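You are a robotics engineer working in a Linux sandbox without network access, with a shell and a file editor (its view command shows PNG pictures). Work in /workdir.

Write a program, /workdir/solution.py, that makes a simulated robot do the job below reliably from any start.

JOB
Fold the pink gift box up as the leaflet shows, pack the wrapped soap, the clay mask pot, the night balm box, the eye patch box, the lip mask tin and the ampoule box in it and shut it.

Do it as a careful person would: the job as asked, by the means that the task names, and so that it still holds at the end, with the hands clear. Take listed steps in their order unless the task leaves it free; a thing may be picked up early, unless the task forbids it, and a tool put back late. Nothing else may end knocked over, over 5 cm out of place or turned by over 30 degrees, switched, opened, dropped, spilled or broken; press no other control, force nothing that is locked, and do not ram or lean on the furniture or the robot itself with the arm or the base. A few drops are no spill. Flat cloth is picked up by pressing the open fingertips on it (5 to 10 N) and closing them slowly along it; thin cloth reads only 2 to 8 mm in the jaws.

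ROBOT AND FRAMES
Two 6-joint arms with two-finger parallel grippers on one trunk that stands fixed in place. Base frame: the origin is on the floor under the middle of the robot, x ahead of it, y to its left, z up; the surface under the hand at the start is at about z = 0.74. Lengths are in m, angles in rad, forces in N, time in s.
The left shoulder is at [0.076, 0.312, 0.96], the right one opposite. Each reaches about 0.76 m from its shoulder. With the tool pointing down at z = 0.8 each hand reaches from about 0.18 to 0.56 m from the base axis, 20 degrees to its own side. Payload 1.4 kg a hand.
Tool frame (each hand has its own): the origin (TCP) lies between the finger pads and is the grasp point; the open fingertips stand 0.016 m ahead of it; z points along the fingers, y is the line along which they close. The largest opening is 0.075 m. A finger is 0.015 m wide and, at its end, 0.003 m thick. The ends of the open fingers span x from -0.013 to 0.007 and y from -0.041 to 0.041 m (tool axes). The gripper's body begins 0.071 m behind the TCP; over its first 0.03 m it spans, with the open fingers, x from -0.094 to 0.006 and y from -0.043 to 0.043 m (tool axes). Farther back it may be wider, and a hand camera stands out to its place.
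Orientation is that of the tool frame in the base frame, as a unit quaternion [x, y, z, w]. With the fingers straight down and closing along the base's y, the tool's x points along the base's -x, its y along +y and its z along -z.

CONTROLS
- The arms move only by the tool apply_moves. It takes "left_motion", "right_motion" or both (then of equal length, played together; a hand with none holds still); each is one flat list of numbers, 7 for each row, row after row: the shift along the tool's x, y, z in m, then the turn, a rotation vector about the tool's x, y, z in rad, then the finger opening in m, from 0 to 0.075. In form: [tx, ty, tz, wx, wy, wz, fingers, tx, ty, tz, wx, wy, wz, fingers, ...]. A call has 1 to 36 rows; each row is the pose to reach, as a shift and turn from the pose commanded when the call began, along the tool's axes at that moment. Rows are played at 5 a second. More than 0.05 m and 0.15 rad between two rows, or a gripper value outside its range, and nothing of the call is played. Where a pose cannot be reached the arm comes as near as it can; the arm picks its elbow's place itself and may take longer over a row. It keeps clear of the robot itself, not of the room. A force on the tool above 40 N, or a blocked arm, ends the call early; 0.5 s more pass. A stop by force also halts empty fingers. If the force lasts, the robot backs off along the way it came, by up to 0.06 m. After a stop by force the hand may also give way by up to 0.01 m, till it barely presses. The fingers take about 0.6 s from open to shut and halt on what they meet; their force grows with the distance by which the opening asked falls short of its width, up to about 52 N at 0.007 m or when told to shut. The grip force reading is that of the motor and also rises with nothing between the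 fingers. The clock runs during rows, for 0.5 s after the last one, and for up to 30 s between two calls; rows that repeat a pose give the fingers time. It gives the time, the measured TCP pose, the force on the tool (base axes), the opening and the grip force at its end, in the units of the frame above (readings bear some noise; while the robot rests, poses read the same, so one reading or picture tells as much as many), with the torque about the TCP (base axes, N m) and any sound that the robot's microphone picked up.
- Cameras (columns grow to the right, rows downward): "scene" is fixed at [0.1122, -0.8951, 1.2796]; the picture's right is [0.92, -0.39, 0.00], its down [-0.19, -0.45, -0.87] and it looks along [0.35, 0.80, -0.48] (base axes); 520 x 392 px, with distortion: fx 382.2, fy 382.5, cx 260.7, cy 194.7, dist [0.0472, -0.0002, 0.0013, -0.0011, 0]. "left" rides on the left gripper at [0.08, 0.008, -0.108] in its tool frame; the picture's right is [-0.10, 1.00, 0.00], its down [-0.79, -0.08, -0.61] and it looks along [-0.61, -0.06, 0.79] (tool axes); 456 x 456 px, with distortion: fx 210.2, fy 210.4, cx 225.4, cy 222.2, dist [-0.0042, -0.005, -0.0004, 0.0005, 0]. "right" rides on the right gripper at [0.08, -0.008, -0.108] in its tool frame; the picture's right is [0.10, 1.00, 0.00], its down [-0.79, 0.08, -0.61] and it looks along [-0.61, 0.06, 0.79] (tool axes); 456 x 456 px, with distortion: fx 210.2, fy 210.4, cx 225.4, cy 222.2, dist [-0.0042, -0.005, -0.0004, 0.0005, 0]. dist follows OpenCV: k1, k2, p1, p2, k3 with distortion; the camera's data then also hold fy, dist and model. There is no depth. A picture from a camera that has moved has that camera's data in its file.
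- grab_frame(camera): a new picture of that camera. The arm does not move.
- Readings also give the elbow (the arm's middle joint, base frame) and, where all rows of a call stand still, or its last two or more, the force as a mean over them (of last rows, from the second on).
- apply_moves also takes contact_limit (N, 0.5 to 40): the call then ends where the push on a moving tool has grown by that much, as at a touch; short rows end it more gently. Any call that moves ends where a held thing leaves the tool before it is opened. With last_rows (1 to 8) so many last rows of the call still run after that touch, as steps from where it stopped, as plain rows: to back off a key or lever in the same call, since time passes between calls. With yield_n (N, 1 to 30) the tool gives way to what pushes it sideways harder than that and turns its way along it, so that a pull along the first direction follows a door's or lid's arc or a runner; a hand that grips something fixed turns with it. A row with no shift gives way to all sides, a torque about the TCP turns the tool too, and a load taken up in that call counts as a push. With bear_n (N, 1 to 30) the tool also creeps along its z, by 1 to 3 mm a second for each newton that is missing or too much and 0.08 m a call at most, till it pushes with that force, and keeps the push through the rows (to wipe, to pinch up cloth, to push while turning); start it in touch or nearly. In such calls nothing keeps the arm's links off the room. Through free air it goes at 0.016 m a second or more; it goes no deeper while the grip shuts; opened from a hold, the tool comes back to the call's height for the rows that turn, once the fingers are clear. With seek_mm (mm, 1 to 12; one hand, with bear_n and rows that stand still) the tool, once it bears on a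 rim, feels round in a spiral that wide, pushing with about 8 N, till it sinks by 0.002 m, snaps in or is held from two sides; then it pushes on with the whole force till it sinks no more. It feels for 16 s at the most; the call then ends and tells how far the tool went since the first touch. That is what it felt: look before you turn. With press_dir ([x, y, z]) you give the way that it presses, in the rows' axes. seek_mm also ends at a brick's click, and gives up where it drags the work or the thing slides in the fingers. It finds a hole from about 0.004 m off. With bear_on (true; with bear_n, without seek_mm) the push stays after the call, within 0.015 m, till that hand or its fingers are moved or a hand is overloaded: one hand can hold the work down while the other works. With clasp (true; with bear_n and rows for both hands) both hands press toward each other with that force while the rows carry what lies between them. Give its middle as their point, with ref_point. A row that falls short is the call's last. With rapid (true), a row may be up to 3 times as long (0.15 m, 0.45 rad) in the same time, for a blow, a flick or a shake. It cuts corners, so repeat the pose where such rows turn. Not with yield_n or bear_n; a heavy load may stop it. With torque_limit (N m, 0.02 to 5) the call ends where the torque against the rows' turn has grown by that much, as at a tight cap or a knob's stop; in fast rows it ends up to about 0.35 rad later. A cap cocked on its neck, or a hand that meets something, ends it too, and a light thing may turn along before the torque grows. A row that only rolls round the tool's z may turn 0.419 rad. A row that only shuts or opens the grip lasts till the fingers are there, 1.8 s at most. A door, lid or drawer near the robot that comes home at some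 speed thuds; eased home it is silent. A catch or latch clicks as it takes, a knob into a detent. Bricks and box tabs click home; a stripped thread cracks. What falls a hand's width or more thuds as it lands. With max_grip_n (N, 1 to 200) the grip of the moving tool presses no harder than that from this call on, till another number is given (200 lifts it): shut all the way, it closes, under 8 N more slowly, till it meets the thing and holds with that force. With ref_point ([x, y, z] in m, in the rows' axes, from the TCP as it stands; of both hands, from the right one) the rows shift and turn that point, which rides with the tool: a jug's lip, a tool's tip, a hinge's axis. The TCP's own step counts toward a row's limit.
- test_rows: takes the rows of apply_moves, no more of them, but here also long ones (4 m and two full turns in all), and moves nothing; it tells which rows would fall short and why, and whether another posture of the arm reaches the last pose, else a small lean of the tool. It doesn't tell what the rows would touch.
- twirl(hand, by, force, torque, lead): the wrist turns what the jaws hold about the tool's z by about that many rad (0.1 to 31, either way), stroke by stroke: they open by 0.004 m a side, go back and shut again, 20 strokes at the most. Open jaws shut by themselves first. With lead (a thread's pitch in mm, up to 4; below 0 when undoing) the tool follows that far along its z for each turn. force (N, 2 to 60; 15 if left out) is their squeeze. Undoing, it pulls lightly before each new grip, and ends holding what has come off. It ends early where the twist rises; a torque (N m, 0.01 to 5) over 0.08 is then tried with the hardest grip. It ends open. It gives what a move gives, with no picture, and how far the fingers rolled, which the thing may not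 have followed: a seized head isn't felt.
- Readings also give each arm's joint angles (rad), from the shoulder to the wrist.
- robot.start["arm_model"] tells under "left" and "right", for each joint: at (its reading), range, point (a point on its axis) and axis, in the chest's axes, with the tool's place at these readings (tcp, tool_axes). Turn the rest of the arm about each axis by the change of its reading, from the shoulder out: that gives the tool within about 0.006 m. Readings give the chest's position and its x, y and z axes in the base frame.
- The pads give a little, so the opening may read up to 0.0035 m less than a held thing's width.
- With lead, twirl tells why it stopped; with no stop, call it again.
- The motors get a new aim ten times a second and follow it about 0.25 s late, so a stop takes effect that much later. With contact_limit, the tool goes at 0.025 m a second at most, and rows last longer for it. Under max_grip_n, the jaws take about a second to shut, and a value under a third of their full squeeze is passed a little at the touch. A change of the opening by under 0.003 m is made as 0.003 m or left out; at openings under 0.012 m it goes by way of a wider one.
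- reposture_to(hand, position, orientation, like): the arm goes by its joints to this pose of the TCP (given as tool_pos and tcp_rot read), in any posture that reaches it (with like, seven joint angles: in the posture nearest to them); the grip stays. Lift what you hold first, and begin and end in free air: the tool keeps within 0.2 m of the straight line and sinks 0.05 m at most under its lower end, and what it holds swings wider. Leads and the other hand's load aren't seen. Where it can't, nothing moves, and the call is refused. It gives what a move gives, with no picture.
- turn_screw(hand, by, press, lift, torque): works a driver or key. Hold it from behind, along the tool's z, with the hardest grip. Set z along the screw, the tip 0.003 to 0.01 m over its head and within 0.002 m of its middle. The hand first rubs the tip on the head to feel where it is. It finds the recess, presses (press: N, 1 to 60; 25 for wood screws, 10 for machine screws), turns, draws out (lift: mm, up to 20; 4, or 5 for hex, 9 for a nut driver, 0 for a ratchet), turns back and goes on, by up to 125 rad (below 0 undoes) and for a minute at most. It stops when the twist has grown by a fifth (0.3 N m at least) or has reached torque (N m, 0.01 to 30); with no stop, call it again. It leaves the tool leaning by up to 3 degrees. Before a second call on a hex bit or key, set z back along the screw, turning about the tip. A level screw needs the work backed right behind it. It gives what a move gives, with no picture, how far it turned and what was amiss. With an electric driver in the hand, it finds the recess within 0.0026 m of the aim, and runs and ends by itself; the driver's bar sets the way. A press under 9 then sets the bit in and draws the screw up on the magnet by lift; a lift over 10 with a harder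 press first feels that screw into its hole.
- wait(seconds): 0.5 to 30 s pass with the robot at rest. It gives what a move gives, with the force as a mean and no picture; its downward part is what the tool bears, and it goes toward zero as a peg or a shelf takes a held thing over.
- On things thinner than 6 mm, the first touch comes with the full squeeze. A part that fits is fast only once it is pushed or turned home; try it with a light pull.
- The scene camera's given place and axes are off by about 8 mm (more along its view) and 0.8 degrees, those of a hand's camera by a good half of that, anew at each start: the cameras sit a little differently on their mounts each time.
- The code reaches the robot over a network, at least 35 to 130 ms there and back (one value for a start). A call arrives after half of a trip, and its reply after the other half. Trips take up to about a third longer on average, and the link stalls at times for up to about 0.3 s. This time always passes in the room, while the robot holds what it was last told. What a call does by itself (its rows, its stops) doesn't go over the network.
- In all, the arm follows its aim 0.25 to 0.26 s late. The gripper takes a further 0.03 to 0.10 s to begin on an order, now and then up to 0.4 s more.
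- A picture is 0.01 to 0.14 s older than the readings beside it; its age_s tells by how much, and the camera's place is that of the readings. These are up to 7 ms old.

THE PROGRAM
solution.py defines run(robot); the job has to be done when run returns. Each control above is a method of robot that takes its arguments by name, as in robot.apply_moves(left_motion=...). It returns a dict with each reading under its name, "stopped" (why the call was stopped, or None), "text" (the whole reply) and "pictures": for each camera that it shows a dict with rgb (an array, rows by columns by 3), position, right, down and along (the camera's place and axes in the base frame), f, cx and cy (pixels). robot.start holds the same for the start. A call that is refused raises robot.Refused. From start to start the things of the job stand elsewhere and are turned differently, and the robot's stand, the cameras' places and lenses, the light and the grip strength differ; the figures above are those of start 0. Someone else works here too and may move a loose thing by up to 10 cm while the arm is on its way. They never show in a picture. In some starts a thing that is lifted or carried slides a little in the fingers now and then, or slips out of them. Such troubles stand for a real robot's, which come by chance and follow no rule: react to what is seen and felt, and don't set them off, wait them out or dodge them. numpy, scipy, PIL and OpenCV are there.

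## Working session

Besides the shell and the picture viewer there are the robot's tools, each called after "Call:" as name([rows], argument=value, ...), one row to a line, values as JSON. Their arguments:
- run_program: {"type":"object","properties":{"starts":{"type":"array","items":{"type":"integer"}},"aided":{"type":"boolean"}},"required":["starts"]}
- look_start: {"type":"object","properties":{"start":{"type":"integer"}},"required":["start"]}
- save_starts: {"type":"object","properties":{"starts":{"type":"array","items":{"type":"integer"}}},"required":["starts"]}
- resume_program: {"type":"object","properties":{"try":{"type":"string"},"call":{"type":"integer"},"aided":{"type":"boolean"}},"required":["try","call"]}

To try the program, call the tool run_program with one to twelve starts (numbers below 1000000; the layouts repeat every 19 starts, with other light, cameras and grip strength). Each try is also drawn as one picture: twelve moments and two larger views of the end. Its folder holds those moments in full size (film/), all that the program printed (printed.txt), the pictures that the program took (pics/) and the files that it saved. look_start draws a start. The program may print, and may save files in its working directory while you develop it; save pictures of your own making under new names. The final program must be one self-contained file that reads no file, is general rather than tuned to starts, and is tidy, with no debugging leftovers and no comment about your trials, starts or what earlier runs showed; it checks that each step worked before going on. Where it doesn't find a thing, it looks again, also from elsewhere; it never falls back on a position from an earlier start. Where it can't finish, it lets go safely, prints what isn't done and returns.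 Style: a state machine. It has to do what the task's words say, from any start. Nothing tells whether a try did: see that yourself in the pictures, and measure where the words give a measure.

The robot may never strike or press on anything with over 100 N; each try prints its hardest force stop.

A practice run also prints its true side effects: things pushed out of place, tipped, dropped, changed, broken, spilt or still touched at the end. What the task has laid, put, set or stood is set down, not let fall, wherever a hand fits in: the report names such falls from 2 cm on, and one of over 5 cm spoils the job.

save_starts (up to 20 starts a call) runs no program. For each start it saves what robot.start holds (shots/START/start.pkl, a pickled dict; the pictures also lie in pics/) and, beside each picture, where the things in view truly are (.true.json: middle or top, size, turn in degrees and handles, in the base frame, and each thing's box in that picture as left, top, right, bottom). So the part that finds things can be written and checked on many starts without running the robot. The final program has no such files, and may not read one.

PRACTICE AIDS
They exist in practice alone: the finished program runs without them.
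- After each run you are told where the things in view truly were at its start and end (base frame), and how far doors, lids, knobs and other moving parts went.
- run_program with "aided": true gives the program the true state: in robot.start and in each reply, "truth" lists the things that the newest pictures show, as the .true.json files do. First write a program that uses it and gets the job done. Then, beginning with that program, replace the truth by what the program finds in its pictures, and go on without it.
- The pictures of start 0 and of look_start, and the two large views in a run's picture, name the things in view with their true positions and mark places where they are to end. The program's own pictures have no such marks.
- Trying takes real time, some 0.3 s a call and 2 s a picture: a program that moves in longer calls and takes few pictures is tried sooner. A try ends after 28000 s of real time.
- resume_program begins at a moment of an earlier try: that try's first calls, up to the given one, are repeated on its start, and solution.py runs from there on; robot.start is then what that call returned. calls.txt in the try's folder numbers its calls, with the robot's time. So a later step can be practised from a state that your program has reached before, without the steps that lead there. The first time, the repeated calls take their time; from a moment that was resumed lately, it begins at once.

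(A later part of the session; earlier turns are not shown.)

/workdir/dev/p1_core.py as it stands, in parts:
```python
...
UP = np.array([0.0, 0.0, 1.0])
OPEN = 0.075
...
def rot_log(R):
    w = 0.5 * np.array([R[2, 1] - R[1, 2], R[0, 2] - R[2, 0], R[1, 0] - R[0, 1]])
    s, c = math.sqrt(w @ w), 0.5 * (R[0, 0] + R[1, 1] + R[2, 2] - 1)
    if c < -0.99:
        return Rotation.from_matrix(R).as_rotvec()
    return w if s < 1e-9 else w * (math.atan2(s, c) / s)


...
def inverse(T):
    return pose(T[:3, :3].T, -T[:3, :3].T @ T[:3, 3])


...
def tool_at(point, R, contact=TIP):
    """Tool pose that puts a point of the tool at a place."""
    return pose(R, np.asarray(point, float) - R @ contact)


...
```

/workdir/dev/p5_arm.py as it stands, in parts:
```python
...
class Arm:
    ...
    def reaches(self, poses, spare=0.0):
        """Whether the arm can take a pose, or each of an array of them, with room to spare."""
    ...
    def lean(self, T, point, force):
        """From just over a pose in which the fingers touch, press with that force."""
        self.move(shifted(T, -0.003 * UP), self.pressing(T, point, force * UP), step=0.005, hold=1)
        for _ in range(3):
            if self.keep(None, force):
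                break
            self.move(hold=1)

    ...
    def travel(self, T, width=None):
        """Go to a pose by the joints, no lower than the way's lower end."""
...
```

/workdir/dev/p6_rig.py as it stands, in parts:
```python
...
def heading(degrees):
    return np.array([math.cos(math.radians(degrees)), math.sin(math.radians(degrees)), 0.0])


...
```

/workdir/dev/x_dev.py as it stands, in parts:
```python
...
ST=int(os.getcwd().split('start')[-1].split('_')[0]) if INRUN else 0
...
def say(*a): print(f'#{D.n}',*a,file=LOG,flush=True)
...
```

```bash
cd /workdir/dev; cat p7_fold.py x_dev.py y.sh lib.py looks.sh tr.sh; tail -30 /workdir/solution.py
```

```text
# ---------------------------------------------------------------- folding

PAD = 0.003                             # thickness of a fingertip
PRESS = 19.0                            # N with which the claw stands on the card


class Crease:
    """A crease of a box: a point of it, and the directions round it."""

    def __init__(self, box, name, along=0.0):
        panel = PANELS[name]
        T = box.frames()[panel.parent]
        self.point, self.length = carry(T, panel.hinge + along * panel.axis), panel.length
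        self.out, self.up, self.axis = T[:3, :3] @ panel.out, T[:3, 2], T[:3, :3] @ panel.axis

    def way(self, degrees):
        """Direction of the panel when it is folded that far."""
        return self.out * math.cos(math.radians(degrees)) + self.up * math.sin(math.radians(degrees))

    def at(self, radius, degrees):
        return self.point + radius * self.way(degrees)

    def grip(self, degrees, side, pitch=0.0):
        """Tool axes for taking the panel by its faces, over its edge."""
        return axes(-self.way(degrees), side * self.axis) @ turn([0, 1, 0], math.radians(pitch))


class Claw:
    """The hand as a claw for a panel that lies flat: one fingertip stands on the card inside the
    crease, and the other takes the panel's edge by friction and brings it up as the hand rolls."""

    def __init__(self, crease, side, pitch):
        self.crease, self.side, self.pitch = crease, side, pitch
        self.inset = OPEN - crease.length - 0.009

    def sole(self, width, share):
        """A point between the inner fingertip (share 0) and the outer one (1), tool frame."""
        return np.array([0.0015 - 0.0055 * np.sign(self.pitch),
                         self.side * (width / 2 + PAD) * (1 - 2 * share), 0.016])

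    def pose(self, roll, width=OPEN, share=0.0, place=None):
        if place is None:
            place = self.crease.at(-self.inset - PAD, 0)
        return tool_at(place, self.crease.grip(90 + roll, self.side, self.pitch),
                       self.sole(width, share))

    def poses(self, roll):
        """The farthest poses of a stroke."""
        return [self.pose(0), shifted(self.pose(0), 0.07 * UP), self.pose(roll, 0.06)]

    def press(self, arm, rolls, share, opening=None, force=PRESS, **options):
        """Roll about the point that the hand stands on, wherever that has got to."""
        now = arm.get("gripper_width")
        place = carry(arm.tool(), self.sole(now, share))
        arm.move(*[arm.pressing(self.pose(roll, opening or now, share, place), place, force * UP)
                   for roll in rolls], turn_step=0.149, **options)
        arm.keep(None, force)

    def bite(self, arm, roll, flat):
        """Stand on the card and close on the edge. At a flat panel both fingertips have to be
        down, and the fingers then stall. It gives the roll at which they do, or None."""
        share, shut = 0.4 if flat else 0.0, self.inset + self.crease.length - 0.005
        self.press(arm, [roll], share)
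        for _ in range(4):
            before = arm.tool()[:3, 3]
            arm.move(width=shut, hold=2, max_grip_n=25)
            if not flat or arm.get("grip_force") > 8:
                return roll
            outward = (arm.tool()[:3, 3] - before) @ self.crease.out > 0.002
            roll += 1.4 if outward else -1.4
            arm.move(width=OPEN, hold=1)
            self.press(arm, [roll], share)
        return None

    def stroke(self, arm, roll, last, flat):
        arm.rise(0.08)
        arm.travel(shifted(self.pose(roll), 0.07 * UP), OPEN)
        arm.touch(self.pose(roll))
        level = self.bite(arm, roll, flat)
        if level is not None:
            roll = level + 6
            self.press(arm, [roll], 0, width=self.crease.length - 0.002, max_grip_n=6)
            while roll < last and arm.get("gripper_width") > self.crease.length:
                rolls = np.minimum(roll + np.array([6.5, 13]), last)
                self.press(arm, np.unique(rolls), 0)
                roll = rolls[-1]
        arm.width = arm.get("gripper_width")
        self.press(arm, [roll], 0.4 * (level is None), OPEN, 8, width=OPEN, max_grip_n=200)
        arm.trim, place = np.zeros(3), carry(arm.tool(), self.sole(OPEN, 0))
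        arm.move(self.pose(roll, place=place + 0.012 * UP), self.pose(0, place=place + 0.08 * UP),
                 step=0.02)
        return level


def over_fold(rest):
    """How far a crease has to be folded to stay at an angle when let go."""
    return rest / 0.68 + 20


def raised(rig, name):
    """The angle at which a panel's edge stands over its crease."""
    return rig.estimate.angle(name) + (rig.estimate.angle("top") if name == "inner" else 0)


def claw_up(rig, name, along, attempt):
    """Bring a flat panel's edge off the table by one stroke."""
    arm, crease = rig.right, Crease(rig.model, name, along)
    footing = [crease.at(-0.03, 0), crease.at(crease.length + 0.02, 0)]
    kinds = [(side, pitch) for pitch in np.roll([8, -8], attempt) for side in (1, -1)]
    for least in (42, 34, 26):
        way = rig.station([[(arm, Claw(crease, *kind).poses(least))] for kind in kinds], footing)
        if way is not None:
            break
    else:
        raise Trouble(f"there is no room to bring the {name} panel within reach")
    claw = Claw(Crease(rig.box, name, along), *kinds[way])
    last = max(r for r in range(least, 49) if r == least or arm.reaches(claw.poses(r)).all())
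    inward = unit((arm.kin.base - claw.crease.point) * [1, 1, 0])
    level = -0.8 + 1.2 * inward @ claw.crease.out      # under load the arm tips the hand outward
    flat = raised(rig, name) < 5
    claw.stroke(arm, level if flat else level + 2.5, last, flat)


class Pinch:
    """The hand holds a panel by its faces, over its edge, and swings it about the crease."""
    LIFT = 0.005                        # the crease is held a little off the table

    def __init__(self, crease, angle, side, pitch):
        self.crease, self.angle, self.side, self.pitch = crease, angle, side, pitch
        self.first = float(np.clip(52 + angle, 55, max(angle, 90)))
        room = (crease.at(crease.length, angle)[2] - TABLE - 0.003) / crease.way(self.first)[2]
        self.depth = min(room - 0.006 * abs(math.sin(math.radians(pitch))), 0.02)

    def pose(self, angle, lift=0.0, aside=0.0):
        """With the panel's edge between the fingers, at an angle of the panel."""
        R = self.crease.grip(max(angle, self.first), self.side, self.pitch)
        edge = self.crease.at(self.crease.length, angle) + lift * UP
        return tool_at(edge - self.depth * self.crease.way(max(angle, self.first))
                       + aside * R[:, 1] * self.side, R)

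    def approach(self):
        """Over the edge and round it, with the outer finger just clear of it."""
        T = self.pose(self.angle, aside=0.008)
        return [shifted(T, 0.075 * UP), shifted(T, 0.015 * UP - 0.012 * T[:3, 2]), T]

    def poses(self, last):
        return self.approach() + [self.pose(a, self.LIFT) for a in np.linspace(self.first, last, 5)]

    def take(self, arm):
        over, near, T = self.approach()
        arm.rise(0.08)
        arm.travel(over, 0.044)
        arm.move(near, hold=1)
        arm.settle()
        arm.move(T, step=0.01)
        arm.move((self.pose(self.angle), 0.012), step=0.004)
        arm.move(width=0, hold=2, max_grip_n=12)

    def swing(self, arm, last):
        """Fold the panel that far, let it come back to where it stays, and let go."""
        count = int((last - self.angle) / 8) + 2
        arm.move(*[self.pose(a, self.LIFT * min(k / 3, 1)) for k, a in
                   enumerate(np.linspace(self.angle, last, count))][1:], hold=2, max_grip_n=35)
        rest = max(0.68 * (last - 20) + 4, self.first)
        arm.move(*[self.pose(a, 0.5 * self.LIFT) for a in np.linspace(last, rest, 8)[1:]])
        arm.move(width=0.04, hold=1, max_grip_n=200)
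        arm.move(shifted(arm.goal, 0.04 * self.crease.way(rest)))


def swing_up(rig, name, along, target, least):
    """Pinch a panel whose edge is off the table and fold it to a target angle, or as near to that
    as the arm gets. It tells whether there was room for that."""
    arm, angle = rig.right, raised(rig, name)
    crease = Crease(rig.model, name, along)
    kinds = [(side, pitch) for pitch in (0, 15, -15, 28, -28) for side in (1, -1)]
    footing = [crease.at(-0.02, 0)]
    for last in np.linspace(target, least, 3):
        way = rig.station([[(arm, Pinch(crease, angle, *kind).poses(last))] for kind in kinds],
                          footing)
        if way is not None:
            pinch = Pinch(Crease(rig.box, name, along), raised(rig, name), *kinds[way])
            pinch.take(arm)
            pinch.swing(arm, last)
            return True
    return False


def fold_flat(rig, name, goal, least, along=0.0, at=(0.0, 0.0)):
    """Fold a panel up from the table till it stays at about the goal angle."""
    target = over_fold(goal)
    for attempt in range(P.get('tries',16)):
        angle = raised(rig, name)
        if angle > least:
            return
        try:
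            swung = angle > 14 and swing_up(rig, name, along, target, over_fold(least + 4))
            if not swung:
                claw_up(rig, name, along, attempt)
        except Halt:
            swung = True
            rig.right.let_go()
        rig.estimate.disturb(0.01)
        angles = np.radians(np.arange(0, 112 if swung else angle + 40, 3))
        rig.look(rig.right, at, [[{name: a} for a in angles]])
    raise Trouble(f"the {name} panel doesn't stay up")
P={}


# ---- development harness
import pickle, os, copy, time
np.set_printoptions(linewidth=220,suppress=True,precision=3)
INRUN='runs' in os.getcwd()
LOG=open('log.txt','w') if INRUN else None
ST=int(os.getcwd().split('start')[-1].split('_')[0]) if INRUN else 0
NAMES={'right side':'near','left side':'far','front wall':'front','wall top':'top','inner wall':'inner','back wall':'back','lid':'lid','lid flap':'flap','right lid wing':'near wing','left lid wing':'far wing','right front ear':'near front ear','left front ear':'far front ear','right back ear':'near back ear','left back ear':'far back ear'}
class D:
    n=0; log={}; T={}; fresh=[]; tag=''
def say(*a): print(f'#{D.n}',*a,file=LOG,flush=True)
_call=Rig.call
def _note(rig,r):
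    if r.get('truth'): D.fresh=[t['name'].replace('pink gift box ','') for t in r['truth']]
    for t in r.get('truth') or []: D.T[t['name'].replace('pink gift box ','')]=t
    D.log[D.n]=dict(last={k:v for k,v in rig.reading.items() if k not in('pictures','truth','arm_model')},T=dict(D.T),fresh=list(D.fresh),pics=dict(r.get('pictures') or {}),tag=D.tag,aim={h:a.aim for h,a in rig.arms.items()},mem={'tag':D.tag})
def _logged(rig,name,**kw):
    r=_call(rig,name,**kw); D.n+=1; _note(rig,r)
    if name!='grab_frame':
        import inspect
        who=[f.function for f in inspect.stack(0)[1:7] if f.function not in('play','move','call','main','run','<module>')][:2]
        for h in HANDS:
            if h+'_motion' in kw: st(rig.arms[h],'  '+'<'.join(who))
    if name=='apply_moves' and 'out of reach' in r['text']: say('SHORT',[x for x in r['text'].split('\n') if 'out of reach' in x][0][55:])
    if r.get('stopped'): say('STOP',r['stopped'][:110])
    for k,v in r.items():
        if v and ('sound' in k or 'hear' in k): say('SOUND',v)
    return r
Rig.call=_logged
def truebox():
    b=D.T['pink gift box']; return Box(b['centre'][0],b['centre'][1],np.radians((b['yaw']+360)%360-180),{v:np.radians(D.T[k]['now']) for k,v in NAMES.items() if k in D.T})
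def short(n): return ''.join(w[0] if i or ' ' in n else w for i,w in enumerate(n.split()))
def truth():
    if 'pink gift box' not in D.T: return ''
    b=D.T['pink gift box']
    return f"[{b['centre'][0]*1000:.0f} {b['centre'][1]*1000:.0f} {(b['centre'][2]-0.741)*1000:.0f} y{(b['yaw']+360)%360-180:.0f} t{b['tilt']}] "+' '.join(f"{short(v)}={D.T[k]['now']:.0f}" for k,v in NAMES.items() if k in D.fresh and abs(D.T[k]['now'])>0.7)
def st(arm,tag=''):
    T=arm.tool(); say(tag,arm.hand[0],'tip',((carry(T,TIP)-[0,0,TABLE])*1000).round().astype(int),'err',((carry(T,TIP)-carry(arm.goal,TIP))*1000).round().astype(int),f"w {arm.get('gripper_width')*1000:.1f} g {arm.get('grip_force'):.0f} F",np.round(arm.get('force')).astype(int),truth())
def snap(rig,extra=None):
    """remember the program's state at this call, for resuming"""
    robot=rig.robot; rig.robot=None; D.log[D.n]['state']=pickle.dumps((rig,extra)); rig.robot=robot; say('SNAP')
def run(robot):
    extra=None
    if globals().get('RESUME'):
        L=pickle.load(open(f'/workdir/runs/{RESUME[0]}/log.pkl','rb')); D.n=RESUME[1]; e=L[D.n]; D.T=dict(e['T']); D.fresh=e['fresh']
        D.log={0:L[0],D.n:e}; rig,extra=Unpick(e['state']); rig.robot=robot
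    else:
        rig=Rig(robot); _note(rig,robot.start); D.log[0]['start']={k:v for k,v in robot.start.items() if k!='pictures'}
    try: main(rig) if extra is None else main(rig,extra)
    except Trouble as e: say('TROUBLE',e)
    finally: pickle.dump(D.log,open('log.pkl','wb'))
import io
class _P(pickle.Pickler):
    def persistent_id(s,o): return o.__name__ if isinstance(o,type) and globals().get(o.__name__) is o and o.__module__==__name__ else None
class _U(pickle.Unpickler):
    def persistent_load(s,i): return globals()[i]
def Pick(o):
    f=io.BytesIO(); _P(f).dump(o); return f.getvalue()
def Unpick(b): return _U(io.BytesIO(b)).load()
def snap(rig,extra=None):
    robot=rig.robot; rig.robot=None; D.log[D.n]['state']=Pick((rig,extra)); rig.robot=robot; say('SNAP')
def lean(heading,tilt,roll=0):
    h=np.radians(heading); t=np.radians(tilt); d=np.array([np.cos(h),np.sin(h),0])
    return axes(d*np.sin(t)-UP*np.cos(t),-d*np.cos(t)-UP*np.sin(t))@turn(UP,np.radians(roll))

XE=[.235,.28,.25,.2,.238,.229,.198,.226,.34,.24,.308,.244,.247,.25,.238,.34,.244,.247,.177]
XL=[.623,.668,.65,.6,.65,.62,.59,.62,.76,.638,.73,.614,.67,.7,.63,.705,.656,.63,.583]
ITEMS=['wrapped soap','clay mask pot','night balm box','eye patch box','lip mask tin','ampoule box']
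def stub_room(rig):
    import json,glob
    T={}
    for f in glob.glob(f'/workdir/shots/{ST%19}/pics/*.true.json'):
        d=json.load(open(f)); d=d if isinstance(d,list) else d.get('things',d)
        for t in d: T[t['name']]=t
    x,y=GRID[...,0],GRID[...,1]; b=rig.box
    table=(x>XE[ST%19])&(y>b.y-0.45); things=(x>XL[ST%19])|(x<0.17)
    for n in ITEMS:
        if n in T: things|=np.hypot(x-T[n]['centre'][0],y-T[n]['centre'][1])<0.065
    rig.room=Room(table,things)
def begin(rig):
    v=View(rig.robot.start['pictures']['scene']); rig.estimate.find(v); rig.estimate.update([v]); stub_room(rig); rig.look(rig.right)
_update=Estimate.update
def _logged_update(E,views,groups=()):
    before=Pick((E,[(v.camera,v.given,v.pivot,v.gain,v.free>0) for v in views],list(groups))); t=time.time()
    mean0,cov0=E.mean.copy(),E.cov.copy()
    ok=_update(E,views,groups); D.log[D.n].setdefault('updates',[]).append(before); o=''
    if 'pink gift box' in D.T:
        b=truebox(); c=carry(E.box.frame(),[0,0.002,0]); o=f"err {np.array([(c[0]-b.x)*1000,(c[1]-b.y)*1000,np.degrees(E.mean[2]-b.yaw)]).round(1)} "
        o+=' '.join(f"{short(v)} {E.angle(v):.0f}/{D.T[k]['now']:.0f}{'' if k in D.fresh else '?'}" if k in D.T else f"{short(v)} {E.angle(v):.0f}/-" for k,v in NAMES.items() if abs(E.angle(v))>2.5 or abs(D.T.get(k,{}).get('now',0))>2.5)
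    bad=False
    if 'pink gift box' in D.T and D.n>0:
        wrong=[v for k,v in NAMES.items() if k in D.fresh and v not in('top','inner') and abs(E.angle(v)-D.T[k]['now'])>10]
        bad=not ok or wrong or np.hypot(c[0]-b.x,c[1]-b.y)>0.013 or ('inner wall' in D.fresh and abs(E.angle('top')+E.angle('inner')-np.degrees(b.folds['top']+b.folds['inner']))>14)
    say('LOOK','BAD' if bad else 'good',ok,f'{E.agreement:.2f} at {E.mean[0]:.3f} {E.mean[1]:.3f} {np.degrees(E.mean[2]):.0f}',o,f'{time.time()-t:.1f}s')
    if bad and CHEAT:
        E.mean,E.cov=mean0,cov0
        c=carry(b.frame(),[0,-0.002,0]); E.place(Box(c[0],c[1],b.yaw),0.003)
        for k,v in NAMES.items():
            if k in D.fresh: E.assume(v,np.radians(D.T[k]['now']),0.03)
        return True
    return ok
CHEAT=True
Estimate.update=_logged_update
#!/bin/bash
# usage: y.sh < experiment  (all tidy parts + harness + main(rig))
cd /workdir; cat dev/p[1-9]*_*.py dev/x_dev.py - > solution.py; python3 -m py_compile solution.py
import pickle,json,glob,os,sys,time
for f in sorted(glob.glob('/workdir/dev/p[1-9]*_*.py')): exec(compile(open(f).read(),f,'exec'))
np.set_printoptions(linewidth=200,suppress=True,precision=3)
def load(run): return pickle.load(open(f'/workdir/runs/{run}/log.pkl','rb'))
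def meas(l,h): return pose(Rotation.from_quat(l[h+'_tcp_rot']).as_matrix(),l[h+'_tool_pos'])
NAMES={'right side':'near','left side':'far','front wall':'front','wall top':'top','inner wall':'inner','back wall':'back','lid':'lid','lid flap':'flap','right lid wing':'near wing','left lid wing':'far wing','right front ear':'near front ear','left front ear':'far front ear','right back ear':'near back ear','left back ear':'far back ear'}
def truebox(T):
    b=T['pink gift box']; return Box(b['centre'][0],b['centre'][1],np.radians((b['yaw']+360)%360-180),{v:np.radians(T[k]['now']) for k,v in NAMES.items() if k in T})
def draw(view,box,scale=2,reach=3,gamma=0.6):
    im=cv2.resize((255*(view.rgb[...,::-1]/255.)**gamma).astype(np.uint8),None,fx=scale,fy=scale,interpolation=cv2.INTER_CUBIC)
    e=Edges(view,box); m,s=e.match(reach)
    for p,o,l,k in zip(e.pixels,e.outline,e.line,s):
        cv2.circle(im,tuple(int(v) for v in ((p+0.5)*scale-0.5).round()),1,((0,255,0) if o else (255,0,0) if l else (255,255,0)) if k>0.2 else (0,0,255),-1)
    return im
def sheet(ims,cols,out='/workdir/v/a.png'):
    H=max(i.shape[0] for i in ims);W=max(i.shape[1] for i in ims)
    ims=[cv2.copyMakeBorder(i,0,H-i.shape[0],0,W-i.shape[1],0) for i in ims]
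    while len(ims)%cols: ims.append(np.zeros_like(ims[0]))
    cv2.imwrite(out,np.vstack([np.hstack(ims[r:r+cols]) for r in range(0,len(ims),cols)]))
def truth(k):
    T={}
    for f in glob.glob(f'/workdir/shots/{k}/pics/*.true.json'):
        d=json.load(open(f)); d=d if isinstance(d,list) else d.get('things',d)
        for t in d: T[t['name'].replace('pink gift box ','')]=t
    return T
def start(k): return pickle.load(open(f'/workdir/shots/{k}/start.pkl','rb'))
class R_: pass
def mkrig(s):
    r=R_(); r.start=s; return Rig(r)
def layout_rig(k):
    src=open('/workdir/dev/x_dev.py').read(); g=globals(); g['ST']=k
    exec(src[src.index('XE=['):src.index('def begin')],g)
    rig=mkrig(start(k)); rig.estimate.place(truebox(truth(k)),0.001); stub_room(rig); return rig
#!/bin/bash
# only looks and marks of the last run
cd /workdir; n=${1:-$(ls runs | tail -1 | cut -c1-3)}
for d in runs/${n}_*; do echo == $d; grep -v " tip \[" $d/log.txt | cut -c1-${2:-150}; done
#!/bin/bash
# tr.sh run from to : trace without travel lines
awk -F'[# ]' -v a=${2:-0} -v b=${3:-9999} '$2>=a&&$2<=b' /workdir/runs/$1/log.txt | grep -v "  travel\|  rise\|  settle" | cut -c1-${4:-160} | sed 's/<[a-z_]* / /; s/  */ /g; s/\[ /[/g'
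def _logged_update(E,views,groups=()):
    before=Pick((E,[(v.camera,v.given,v.pivot,v.gain,v.free>0) for v in views],list(groups))); t=time.time()
    mean0,cov0=E.mean.copy(),E.cov.copy()
    ok=_update(E,views,groups); D.log[D.n].setdefault('updates',[]).append(before); o=''
    if 'pink gift box' in D.T:
        b=truebox(); c=carry(E.box.frame(),[0,0.002,0]); o=f"err {np.array([(c[0]-b.x)*1000,(c[1]-b.y)*1000,np.degrees(E.mean[2]-b.yaw)]).round(1)} "
        o+=' '.join(f"{short(v)} {E.angle(v):.0f}/{D.T[k]['now']:.0f}{'' if k in D.fresh else '?'}" if k in D.T else f"{short(v)} {E.angle(v):.0f}/-" for k,v in NAMES.items() if abs(E.angle(v))>2.5 or abs(D.T.get(k,{}).get('now',0))>2.5)
    bad=False
    if 'pink gift box' in D.T and D.n>0:
        wrong=[v for k,v in NAMES.items() if k in D.fresh and v not in('top','inner') and abs(E.angle(v)-D.T[k]['now'])>10]
        bad=not ok or wrong or np.hypot(c[0]-b.x,c[1]-b.y)>0.013 or ('inner wall' in D.fresh and abs(E.angle('top')+E.angle('inner')-np.degrees(b.folds['top']+b.folds['inner']))>14)
    say('LOOK','BAD' if bad else 'good',ok,f'{E.agreement:.2f} at {E.mean[0]:.3f} {E.mean[1]:.3f} {np.degrees(E.mean[2]):.0f}',o,f'{time.time()-t:.1f}s')
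    if bad and CHEAT:
        E.mean,E.cov=mean0,cov0
        c=carry(b.frame(),[0,-0.002,0]); E.place(Box(c[0],c[1],b.yaw),0.003)
        for k,v in NAMES.items():
            if k in D.fresh: E.assume(v,np.radians(D.T[k]['now']),0.03)
        return True
    return ok
CHEAT=True
Estimate.update=_logged_update
def main(rig):
    begin(rig)
    P.update(tries=6)
    for n,goal,least,along,at in (('near',82,68,0,(0,0)),('far',82,68,0,(0,0)),('near wing',82,68,None,(0,-.2)),('far wing',82,68,None,(0,-.2)),('flap',85,70,0,(0,-.22)),('inner',80,60,0,(0,.1))):
        say('FOLD',n)
        if along is None: along=-0.015*PANELS[n].axis[1]
        try: fold_flat(rig,n,goal,least,along,at)
        except Trouble as e: say('TROUBLE',e)
        snap(rig,n)
```

```bash
cd /workdir; ls runs/032_start0 runs/032_start0/film; dev/looks.sh 032 130 | head -90
```

```text
runs/032_start0:
calls.txt
film
film.png
log.pkl
log.txt
pics
printed.txt
solution.py

runs/032_start0/film:
00_0s.png
01_36s.png
02_88s.png
03_120s.png
04_170s.png
05_226s.png
06_317s.png
07_364s.png
08_420s.png
09_482s.png
10_572s.png
11_642s.png
== runs/032_start0
#0 LOOK good True 0.71 at 0.416 -0.205 4 err [-7.3 -1.5 -0.1]  0.1s
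#3 LOOK good True 0.66 at 0.422 -0.204 4 err [-0.9  0.5 -0.3]  0.2s
#3 FOLD near
#18 LOOK good True 0.71 at 0.424 -0.204 4 err [-1.3  1.  -0.4] near 12/12 0.4s
#34 LOOK good True 0.67 at 0.430 -0.205 3 err [-0.   0.8 -0.8] near 13/14 0.4s
#50 LOOK good True 0.69 at 0.434 -0.207 3 err [-0.6  1.2 -0.8] near 20/21 0.4s
#62 LOOK good True 0.71 at 0.428 -0.199 1 err [-2.  -1.2 -0.3] near 20/21 0.2s
#75 LOOK good True 0.64 at 0.421 -0.424 4 err [-2.6 -3.1 -0.1] near 21/21 0.2s
#85 LOOK good True 0.68 at 0.412 -0.471 6 err [-3.4 -1.5 -0.3] near 21/20 0.2s
#96 LOOK good True 0.69 at 0.412 -0.469 6 err [-3.6 -0.2 -0.2] near 21/20 0.2s
#106 LOOK good True 0.68 at 0.410 -0.469 6 err [-4.7  0.2 -0.2] near 21/20 0.2s
#110 STOP stopped in row 3 (right hand): the force on the tool passed its limit at 50 N (the readings are from after the
#116 LOOK good True 0.55 at 0.414 -0.470 6 err [-1.5 -1.1 -0.2] near 21/20 0.8s
#129 LOOK good True 0.70 at 0.413 -0.242 -1 err [-1.9  1.8 -0.3] near 21/20 0.2s
#141 LOOK good True 0.68 at 0.404 -0.426 1 err [-2.1 -1.9 -0.3] near 21/20 0.2s
#150 LOOK good True 0.71 at 0.406 -0.456 4 err [-2.8 -0.7 -0.4] near 21/20 0.2s
#160 LOOK good True 0.65 at 0.404 -0.472 5 err [-3.2  0.8 -0.5] near 21/20 fw 3/0? 0.2s
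#170 LOOK good True 0.68 at 0.411 -0.472 6 err [-3.5  0.8 -0.6] near 21/20 fw 3/0? 0.2s
#184 LOOK good True 0.47 at 0.408 -0.476 4 err [-1.1  0.4 -0.7] near 69/68 fw 3/0? 0.8s
#184 SNAP
#184 FOLD far
#207 LOOK good True 0.46 at 0.413 -0.475 5 err [-1.1  0.4 -0.3] near 70/67 far 13/13 0.4s
#226 LOOK good True 0.43 at 0.410 -0.481 4 err [-0.6 -0.7  0.1] near 69/66 far 27/27 0.4s
#235 LOOK good True 0.42 at 0.394 -0.481 4 err [-3.5 -0.4 -0.1] near 69/66 far 27/27 fw 3/1? 0.2s
#249 LOOK good True 0.47 at 0.402 -0.485 4 err [-3.1 -0.2 -0. ] near 69/66 far 73/72 fw 3/1? 0.7s
#249 SNAP
#249 FOLD near wing
#260 LOOK good True 0.40 at 0.354 -0.386 14 err [-2.5  1.6 -0.3] near 69/66 far 73/71 fw 3/1? 0.2s
#271 LOOK good True 0.44 at 0.335 -0.387 16 err [-3.3  1.2  0. ] near 69/66 far 73/71 fw 3/1? 0.2s
#290 LOOK good True 0.46 at 0.338 -0.389 16 err [-0.5 -2.3 -0.1] near 69/66 far 73/71? nw 26/26 fw 3/1 0.3s
#304 LOOK BAD False 0.40 at 0.338 -0.389 16 err [-5.5  6.7  1.9] near 69/66 far 73/71? nw 72/73 fw 3/1 0.7s
#304 SNAP
#304 FOLD far wing
#316 LOOK good True 0.46 at 0.328 -0.380 11 err [-2.9  0.2 -0.8] near 68/66 far 73/71 nw 73/73? 0.2s
#335 LOOK good True 0.48 at 0.332 -0.380 11 err [-1.9 -0.3 -0.6] near 68/66? far 73/71 nw 74/72 fw 27/25 0.4s
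#349 LOOK good True 0.50 at 0.341 -0.385 11 err [-5.1 -0.6 -0. ] near 68/66? far 73/71 nw 74/72 fw 75/73 0.7s
#349 SNAP
#349 FOLD flap
#359 LOOK good True 0.48 at 0.345 -0.330 16 err [-2.5  1.2  0. ] near 68/66 far 73/71 nw 74/72? fw 75/73? 0.2s
#378 LOOK good True 0.50 at 0.346 -0.332 16 err [-1.4  0.   0.2] near 68/66? far 73/71 flap 24/30 nw 74/72 fw 75/73 0.4s
#392 LOOK good True 0.42 at 0.357 -0.333 16 err [-2.9  0.1 -0.5] near 68/66 far 73/71? flap 76/75 nw 74/72 fw 74/73 0.8s
#392 SNAP
#392 FOLD inner
#408 LOOK good True 0.40 at 0.355 -0.327 16 err [-2.4  1.5 -0.5] near 68/66 far 73/71 inner 4/4 flap 76/75? nw 74/72? fw 74/73? 0.
#426 LOOK BAD False 0.38 at 0.355 -0.327 16 err [-1.4  1.5 -0.5] near 68/66 far 73/71 inner 21/21 flap 76/75? nw 74/72? fw 74/73? 
#440 LOOK BAD False 0.40 at 0.357 -0.329 16 err [0. 0. 0.] near 66/66 far 71/71 inner 69/66 flap 76/75? nw 74/72? fw 74/73? 0.8s
#440 SNAP
== runs/032_start5
#0 LOOK good True 0.75 at 0.437 -0.199 -4 err [-9.2  1.5  0. ]  0.1s
#3 LOOK good True 0.67 at 0.446 -0.204 -5 err [ 0.2 -3.4 -0.6]  0.2s
#3 FOLD near
#19 LOOK good True 0.69 at 0.447 -0.205 -4 err [ 2.4 -3.5 -0.4] near 15/19 0.3s
#30 LOOK good True 0.68 at 0.428 -0.154 -10 err [-1.6 -2.3  0.2] near 16/19 0.2s
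#40 LOOK good True 0.72 at 0.429 -0.157 -10 err [-1.1 -3.8  0.2] near 16/19 0.1s
#50 LOOK good True 0.75 at 0.429 -0.147 -10 err [-1.7 -3.  -0.1] near 16/19 0.2s
#61 LOOK good True 0.73 at 0.429 -0.148 -10 err [-0.8 -3.6 -0.1] near 16/19 0.2s
#73 LOOK good True 0.73 at 0.429 -0.148 -10 err [-1.  -2.7 -0.1] near 16/19 0.2s
#83 LOOK good True 0.74 at 0.424 -0.146 -11 err [-1.7 -2.3  0.2] near 16/19 0.2s
#93 LOOK good True 0.71 at 0.423 -0.129 -11 err [-1.7 -1.5 -0.3] near 16/19 0.2s
#98 STOP stopped in row 3 (right hand): the force on the tool passed its limit at 50 N (the readings are from after the
#104 LOOK good True 0.73 at 0.424 -0.130 -12 err [-0.4 -2.1 -0.5] near 17/19 0.7s
#114 LOOK good True 0.74 at 0.423 -0.131 -11 err [-1.5 -1.8 -0.4] near 17/19 nbe -3/0? 0.2s
#125 LOOK good True 0.76 at 0.423 -0.131 -11 err [-1.6 -2.2 -0.4] near 17/19 nbe -3/0? 0.2s
#135 LOOK good True 0.74 at 0.423 -0.131 -11 err [-1.3 -2.5 -0.4] near 17/19 nbe -3/0? 0.2s
#145 LOOK good True 0.76 at 0.423 -0.132 -11 err [-1.4 -2.7 -0.5] near 17/19 nbe -3/0? 0.2s
#155 LOOK good True 0.76 at 0.423 -0.133 -11 err [-1.3 -2.7 -0.5] near 17/19 nbe -3/0? 0.2s
#169 LOOK good True 0.64 at 0.422 -0.129 -11 err [ 0.6 -3.9 -0.4] near 69/67 nbe -3/0 0.7s
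#169 SNAP
#169 FOLD far
#186 LOOK good True 0.64 at 0.418 -0.131 -11 err [-2.4 -4.5 -0.3] near 69/67 far 15/14 nbe -3/0? 0.4s
#196 LOOK good True 0.57 at 0.388 -0.133 -10 err [-2.9 -5.3 -0.4] near 69/66 far 15/14 nbe -4/0 0.2s
#197 SHORT an: row 24 (row 24: joint 4 at its end (1 is at the shoulder); short by 0.005 m and 0.035 rad)
#202 LOOK good True 0.53 at 0.387 -0.133 -10 err [-3.4 -4.6 -0.2] near 69/66 far 16/14 nbe -4/0? 0.6s
#207 STOP stopped in row 2 (right hand): the held thing left the tool; the commanded pose is now the measured one
#209 SHORT an: row 6 (row 6: joint 6 at its end (1 is at the shoulder); short by 0.016 m and 0.14 rad)
#211 SHORT an: row 4 (row 4: joint 6 at its end (1 is at the shoulder); short by 0.003 m and 0.087 rad)
#213 SHORT an: row 3 (row 3: joint 4, 6 at its end (1 is at the shoulder); short by 0.031 m and 0.035 rad)
#216 LOOK good True 0.53 at 0.387 -0.126 -11 err [-3.  -3.7  0. ] near 69/66 far 13/12 nbe -4/0? 0.7s
#235 LOOK good True 0.51 at 0.379 -0.126 -10 err [-1.6 -3.9 -0.4] near 69/66 far 21/20 nbe -4/0? 0.4s
#249 LOOK good True 0.49 at 0.386 -0.121 -11 err [-3.  -4.3 -0. ] near 69/66 far 73/72 nbe -4/0 0.8s
#249 SNAP
#249 FOLD near wing
#260 LOOK good True 0.51 at 0.392 -0.121 -11 err [-2.4 -5.   0. ] near 69/66 far 73/72 nbe -4/0 0.2s
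#271 LOOK good True 0.54 at 0.416 -0.118 -11 err [-2.9 -4.3 -0.1] near 69/66 far 73/71 nbe -4/0 0.2s
#281 LOOK good True 0.60 at 0.425 -0.138 -11 err [-2.7 -6.  -0.7] near 69/66 far 73/71 nbe -4/0 0.2s
#297 LOOK good True 0.59 at 0.419 -0.146 -11 err [-1.8 -7.5  0.2] near 70/66 far 73/71? nw 3/1 fw 3/1 nbe -3/0 0.4s
#308 LOOK good True 0.66 at 0.437 -0.147 -12 err [-3.4 -4.8  0.2] near 69/66 far 72/71 nw 3/1? fw 3/1? 0.2s
#333 LOOK good True 0.61 at 0.433 -0.153 -12 err [-0.8 -8.1 -0.2] near 69/66 far 72/71? nw 3/1 fw 3/1 0.4s
#351 LOOK good True 0.61 at 0.424 -0.158 -12 err [-2.5 -7.4 -0.3] near 69/66 far 72/71? nw 4/1 fw 3/1 0.4s
```

View /workdir/start0/pics/000_scene.png

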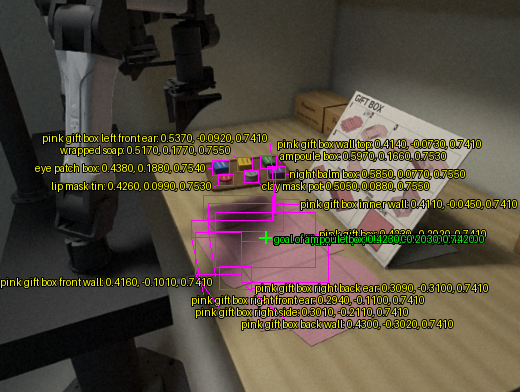

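View /workdir/runs/032_start0/film.png

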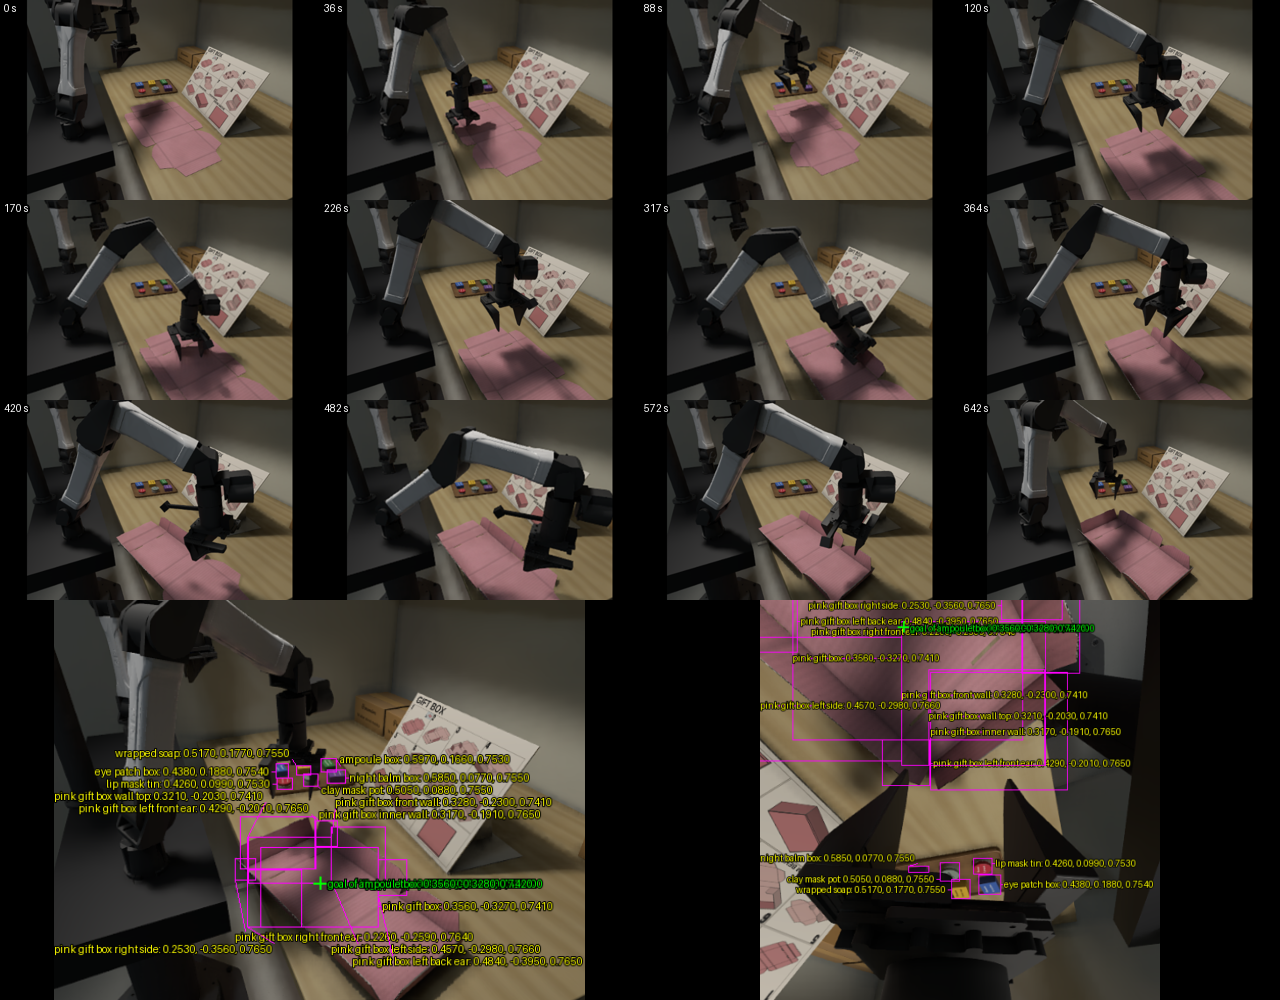

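```bash
cd /workdir; dev/tr.sh 032_start0 50 184 170
```

```text
#50 LOOK good True 0.69 at 0.434 -0.207 3 err [-0.6 1.2 -0.8] near 20/21 0.4s
#52 bear r tip [432 -206 16] err [-3 1 2] w 74.9 g 0 F [0 0 2] [435 -206 0 y4 t0] near=21
#55 lean r tip [434 -206 0] err [10 -3 7] w 74.9 g 0 F [4 2 14] [435 -206 0 y4 t0] near=21
#56 slide r tip [429 -191 0] err [18 -17 9] w 74.9 g 0 F [2 -6 14] [432 -200 0 y2 t0] near=21
#57 slide r tip [425 -182 0] err [19 -18 9] w 74.9 g 0 F [2 -3 11] [430 -196 0 y1 t0] near=21
#58 slide r tip [424 -185 11] err [-1 2 -3] w 74.9 g 0 F [1 -1 -2] [430 -196 0 y1 t0] near=21
#62 LOOK good True 0.71 at 0.428 -0.199 1 err [-2. -1.2 -0.3] near 20/21 0.2s
#64 bear r tip [427 -199 15] err [-1 1 2] w 74.9 g 0 F [0 1 2] [430 -196 0 y1 t0] near=21
#66 lean r tip [427 -199 0] err [5 -4 5] w 74.9 g 0 F [-5 1 14] [430 -196 0 y1 t0] near=21
#67 slide r tip [425 -271 0] err [7 12 2] w 74.9 g 0 F [1 6 12] [428 -256 0 y2 t0] near=21
#68 slide r tip [421 -340 0] err [6 11 2] w 74.9 g 0 F [2 6 12] [424 -315 0 y3 t0] near=21
#69 slide r tip [420 -412 0] err [7 8 2] w 74.9 g 0 F [-2 4 10] [424 -367 0 y3 t0] near=21
#70 slide r tip [419 -478 0] err [8 12 2] w 74.9 g 0 F [-4 6 12] [423 -419 0 y4 t0] near=21
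#71 slide r tip [419 -477 9] err [0 2 -4] w 74.9 g 0 F [2 0 -3] [423 -419 0 y4 t0] near=21
#75 LOOK good True 0.64 at 0.421 -0.424 4 err [-2.6 -3.1 -0.1] near 21/21 0.2s
#77 bear r tip [419 -423 14] err [-1 1 1] w 74.9 g 0 F [0 0 3] [423 -419 0 y4 t0] near=21
#79 lean r tip [420 -424 0] err [5 -9 6] w 74.9 g 0 F [0 1 12] [423 -419 0 y4 t0] near=21
#80 slide r tip [408 -489 0] err [7 5 2] w 74.9 g 0 F [0 5 14] [415 -467 0 y6 t0] near=20
#81 slide r tip [411 -484 11] err [0 0 -2] w 74.9 g 0 F [0 0 -3] [415 -467 0 y6 t0] near=20
#85 LOOK good True 0.68 at 0.412 -0.471 6 err [-3.4 -1.5 -0.3] near 21/20 0.2s
#87 bear r tip [411 -470 16] err [-1 0 2] w 74.9 g 0 F [0 1 3] [415 -467 0 y6 t0] near=20
#89 lean r tip [411 -469 -1] err [4 -8 6] w 74.9 g 0 F [0 0 17] [415 -467 0 y6 t0] near=20
#90 lean r tip [411 -468 0] err [5 -8 7] w 74.9 g 0 F [-2 0 12] [415 -467 0 y6 t0] near=20
#91 slide r tip [410 -467 0] err [5 -7 7] w 74.9 g 0 F [4 1 12] [415 -467 0 y6 t0] near=20
#92 slide r tip [413 -469 13] err [2 1 -1] w 74.9 g 0 F [4 -1 -2] [415 -467 0 y6 t0] near=20
#96 LOOK good True 0.69 at 0.412 -0.469 6 err [-3.6 -0.2 -0.2] near 21/20 0.2s
#98 bear r tip [410 -467 14] err [-2 2 1] w 74.9 g 0 F [-1 1 3] [415 -467 0 y6 t0] near=20
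#100 lean r tip [411 -468 0] err [5 -9 6] w 74.9 g 0 F [-3 3 12] [415 -467 0 y6 t0] near=20
#101 slide r tip [411 -465 0] err [6 -7 6] w 74.9 g 0 F [3 2 14] [415 -467 0 y6 t0] near=20
#102 slide r tip [413 -467 12] err [1 2 -2] w 74.9 g 0 F [2 1 -3] [415 -467 0 y6 t0] near=20
#106 LOOK good True 0.68 at 0.410 -0.469 6 err [-4.7 0.2 -0.2] near 21/20 0.2s
#108 take r tip [272 -473 32] err [-3 4 -1] w 43.9 g 0 F [-1 -1 3] [415 -467 0 y6 t0] near=20
#110 take r tip [274 -478 9] err [-4 5 1] w 43.9 g 0 F [-2 4 14] [415 -467 0 y6 t0] near=20
#110 STOP stopped in row 3 (right hand): the force on the tool passed its limit at 50 N (the readings are from after the
#111 let_go r tip [287 -476 16] err [13 1 6] w 74.6 g 0 F [-1 5 14] [415 -467 0 y6 t0] near=20
#112 let_go r tip [267 -465 88] err [7 -9 -2] w 74.9 g 0 F [-2 3 0] [415 -467 0 y6 t0] near=20
#116 LOOK good True 0.55 at 0.414 -0.470 6 err [-1.5 -1.1 -0.2] near 21/20 0.8s
#118 bear r tip [412 -471 15] err [-2 -1 1] w 74.9 g 0 F [1 1 2] [415 -467 0 y6 t0] near=20
#120 lean r tip [413 -469 0] err [5 -10 6] w 74.6 g 0 F [-3 0 14] [415 -467 0 y6 t0] near=20
#121 slide r tip [418 -402 -1] err [6 -26 8] w 74.9 g 0 F [0 -7 15] [419 -413 0 y3 t0] near=20
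#122 slide r tip [421 -326 -1] err [6 -23 6] w 74.9 g 0 F [-3 -4 11] [420 -353 0 y1 t0] near=20
#123 slide r tip [421 -253 0] err [2 -24 6] w 74.9 g 0 F [-3 -4 12] [417 -295 0 y-1 t0] near=20
#124 slide r tip [423 -189 0] err [1 -23 5] w 74.9 g 0 F [-1 -5 10] [415 -242 0 y-1 t0] near=20
#125 slide r tip [425 -190 9] err [1 0 -4] w 74.9 g 0 F [1 0 -2] [415 -242 0 y-1 t0] near=20
#129 LOOK good True 0.70 at 0.413 -0.242 -1 err [-1.9 1.8 -0.3] near 21/20 0.2s
#131 bear r tip [411 -243 14] err [-2 -1 1] w 74.9 g 0 F [0 0 3] [415 -242 0 y-1 t0] near=20
#133 lean r tip [413 -241 -1] err [3 -4 4] w 74.9 g 0 F [-4 -1 12] [415 -242 0 y-1 t0] near=20
#134 slide r tip [411 -322 0] err [2 14 1] w 74.9 g 0 F [3 7 16] [411 -306 0 y-1 t0] near=20
#135 slide r tip [412 -406 0] err [3 8 2] w 74.9 g 0 F [-3 4 8] [409 -364 0 y-1 t0] near=20
#136 slide r tip [413 -481 0] err [4 12 2] w 74.9 g 0 F [-3 5 11] [407 -421 0 y0 t0] near=20
#137 slide r tip [413 -483 9] err [0 -1 -5] w 74.9 g 0 F [1 1 -3] [406 -422 0 y1 t0] near=20
#141 LOOK good True 0.68 at 0.404 -0.426 1 err [-2.1 -1.9 -0.3] near 21/20 0.2s
#143 bear r tip [403 -425 14] err [-1 0 1] w 74.9 g 0 F [-1 1 2] [406 -422 0 y1 t0] near=20
#144 lean r tip [402 -425 0] err [3 -9 5] w 74.9 g 0 F [-1 0 11] [406 -422 0 y1 t0] near=20
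#145 slide r tip [409 -469 0] err [-4 7 1] w 74.9 g 0 F [-3 5 10] [409 -453 0 y4 t0] near=20
#146 slide r tip [414 -467 10] err [0 -1 -4] w 74.9 g 0 F [-1 0 -3] [409 -453 0 y4 t0] near=20
#150 LOOK good True 0.71 at 0.406 -0.456 4 err [-2.8 -0.7 -0.4] near 21/20 0.2s
#152 bear r tip [405 -455 15] err [-1 0 1] w 74.9 g 0 F [0 1 2] [409 -453 0 y4 t0] near=20
#154 lean r tip [406 -455 -1] err [5 -9 6] w 74.6 g 0 F [-5 3 16] [409 -453 0 y4 t0] near=20
#155 slide r tip [404 -481 1] err [4 5 2] w 74.9 g 0 F [-4 4 8] [407 -471 0 y6 t0] near=20
#156 slide r tip [406 -477 9] err [0 -1 -5] w 74.9 g 0 F [1 -1 -3] [407 -471 0 y6 t0] near=20
#160 LOOK good True 0.65 at 0.404 -0.472 5 err [-3.2 0.8 -0.5] near 21/20 fw 3/0? 0.2s
#162 bear r tip [404 -471 15] err [0 1 1] w 74.9 g 0 F [0 -1 3] [407 -471 0 y6 t0] near=20
#164 lean r tip [403 -471 -1] err [4 -9 6] w 74.6 g 0 F [-3 2 15] [407 -471 0 y6 t0] near=20
#165 slide r tip [414 -468 0] err [-17 -7 3] w 74.9 g 0 F [-7 2 8] [414 -471 0 y7 t0] near=20
#166 slide r tip [414 -471 9] err [0 2 -5] w 74.9 g 0 F [0 -1 -2] [414 -471 0 y7 t0] near=20
#170 LOOK good True 0.68 at 0.411 -0.472 6 err [-3.5 0.8 -0.6] near 21/20 fw 3/0? 0.2s
#172 take r tip [272 -483 31] err [-3 1 -2] w 43.9 g 0 F [1 1 2] [414 -471 0 y7 t0] near=20
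#174 take r tip [277 -485 8] err [-2 2 1] w 43.9 g 0 F [-6 2 19] [414 -471 0 y7 t0] near=20
#175 take r tip [280 -489 9] err [9 -1 4] w 16.1 g 21 F [-3 2 12] [420 -470 0 y8 t0] near=17
#176 take r tip [281 -489 9] err [9 -1 4] w 16.4 g 11 F [-2 0 8] [420 -470 0 y8 t0] near=17
#177 swing r tip [345 -482 34] err [4 -1 1] w 1.3 g 28 F [-5 3 2] [419 -475 0 y7 t0] near=132 far=1
#178 swing r tip [296 -479 42] err [-13 5 2] w 1.3 g 28 F [-4 3 22] [398 -472 0 y5 t0] near=87 far=1
#179 swing r tip [309 -484 41] err [0 0 2] w 40.3 g 0 F [-1 -1 2] [403 -474 0 y5 t0] near=73 far=1
#180 swing r tip [309 -489 79] err [6 -4 -1] w 40.3 g 0 F [1 0 -2] [409 -474 0 y5 t0] near=68 far=1
#184 LOOK good True 0.47 at 0.408 -0.476 4 err [-1.1 0.4 -0.7] near 69/68 fw 3/0? 0.8s
#184 SNAP
#184 FOLD far
```

```bash
cd /workdir
dev/y.sh <<'E'
def rows_for(arm,poses,w):
    back=inverse(arm.aim); flat=[]
    for T in poses:
        Dm=back@T; flat+=[*Dm[:3,3],*rot_log(Dm[:3,:3]),w]
    return [float(x) for x in flat]
def main(rig):
    rng=np.random.default_rng(ST); L,R=rig.left,rig.right; out=[]
    L.travel(tool_at([0.33,0.08,0.84],lean(-40,10)),OPEN); R.travel(tool_at([0.36,-0.22,0.84],lean(10,10)),OPEN)
    def rand(arm,p):
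        h=np.degrees(np.arctan2(*(p-arm.kin.base)[1::-1]))
        return lean(h+rng.uniform(-60,60)*(rng.random()<0.5),rng.uniform(0,35),rng.uniform(-105,105))
    while len(out)<170:
        pl=np.array([rng.uniform(0.28,0.45),rng.uniform(-0.2,0.0),0.75+rng.uniform(0,0.04)])
        TL=tool_at(pl,rand(L,pl)); d=heading(rng.uniform(-170,-10)); z=UP*rng.uniform(-0.01,0.03)
        RR=rand(R,pl+0.15*d); ds=np.linspace(0.26,0.05,36)
        TR=np.array([tool_at(pl+z+k*d,RR) for k in ds])
        if not (L.reaches(TL) and R.reaches(TR[:28]).all()): continue
        wl,wr=rng.choice([0.0,OPEN],2)
        try: r=rig.robot.test_rows(left_motion=rows_for(L,[TL]*36,wl),right_motion=rows_for(R,TR,wr))
        except rig.robot.Refused as e: say('REF',e); continue
        out.append((TL,TR,wl,wr,r['text']))
        if len(out)<4: say(r['text'][:700])
    pickle.dump(out,open('avoid.pkl','wb'))
E
```

```text
(no output)
```

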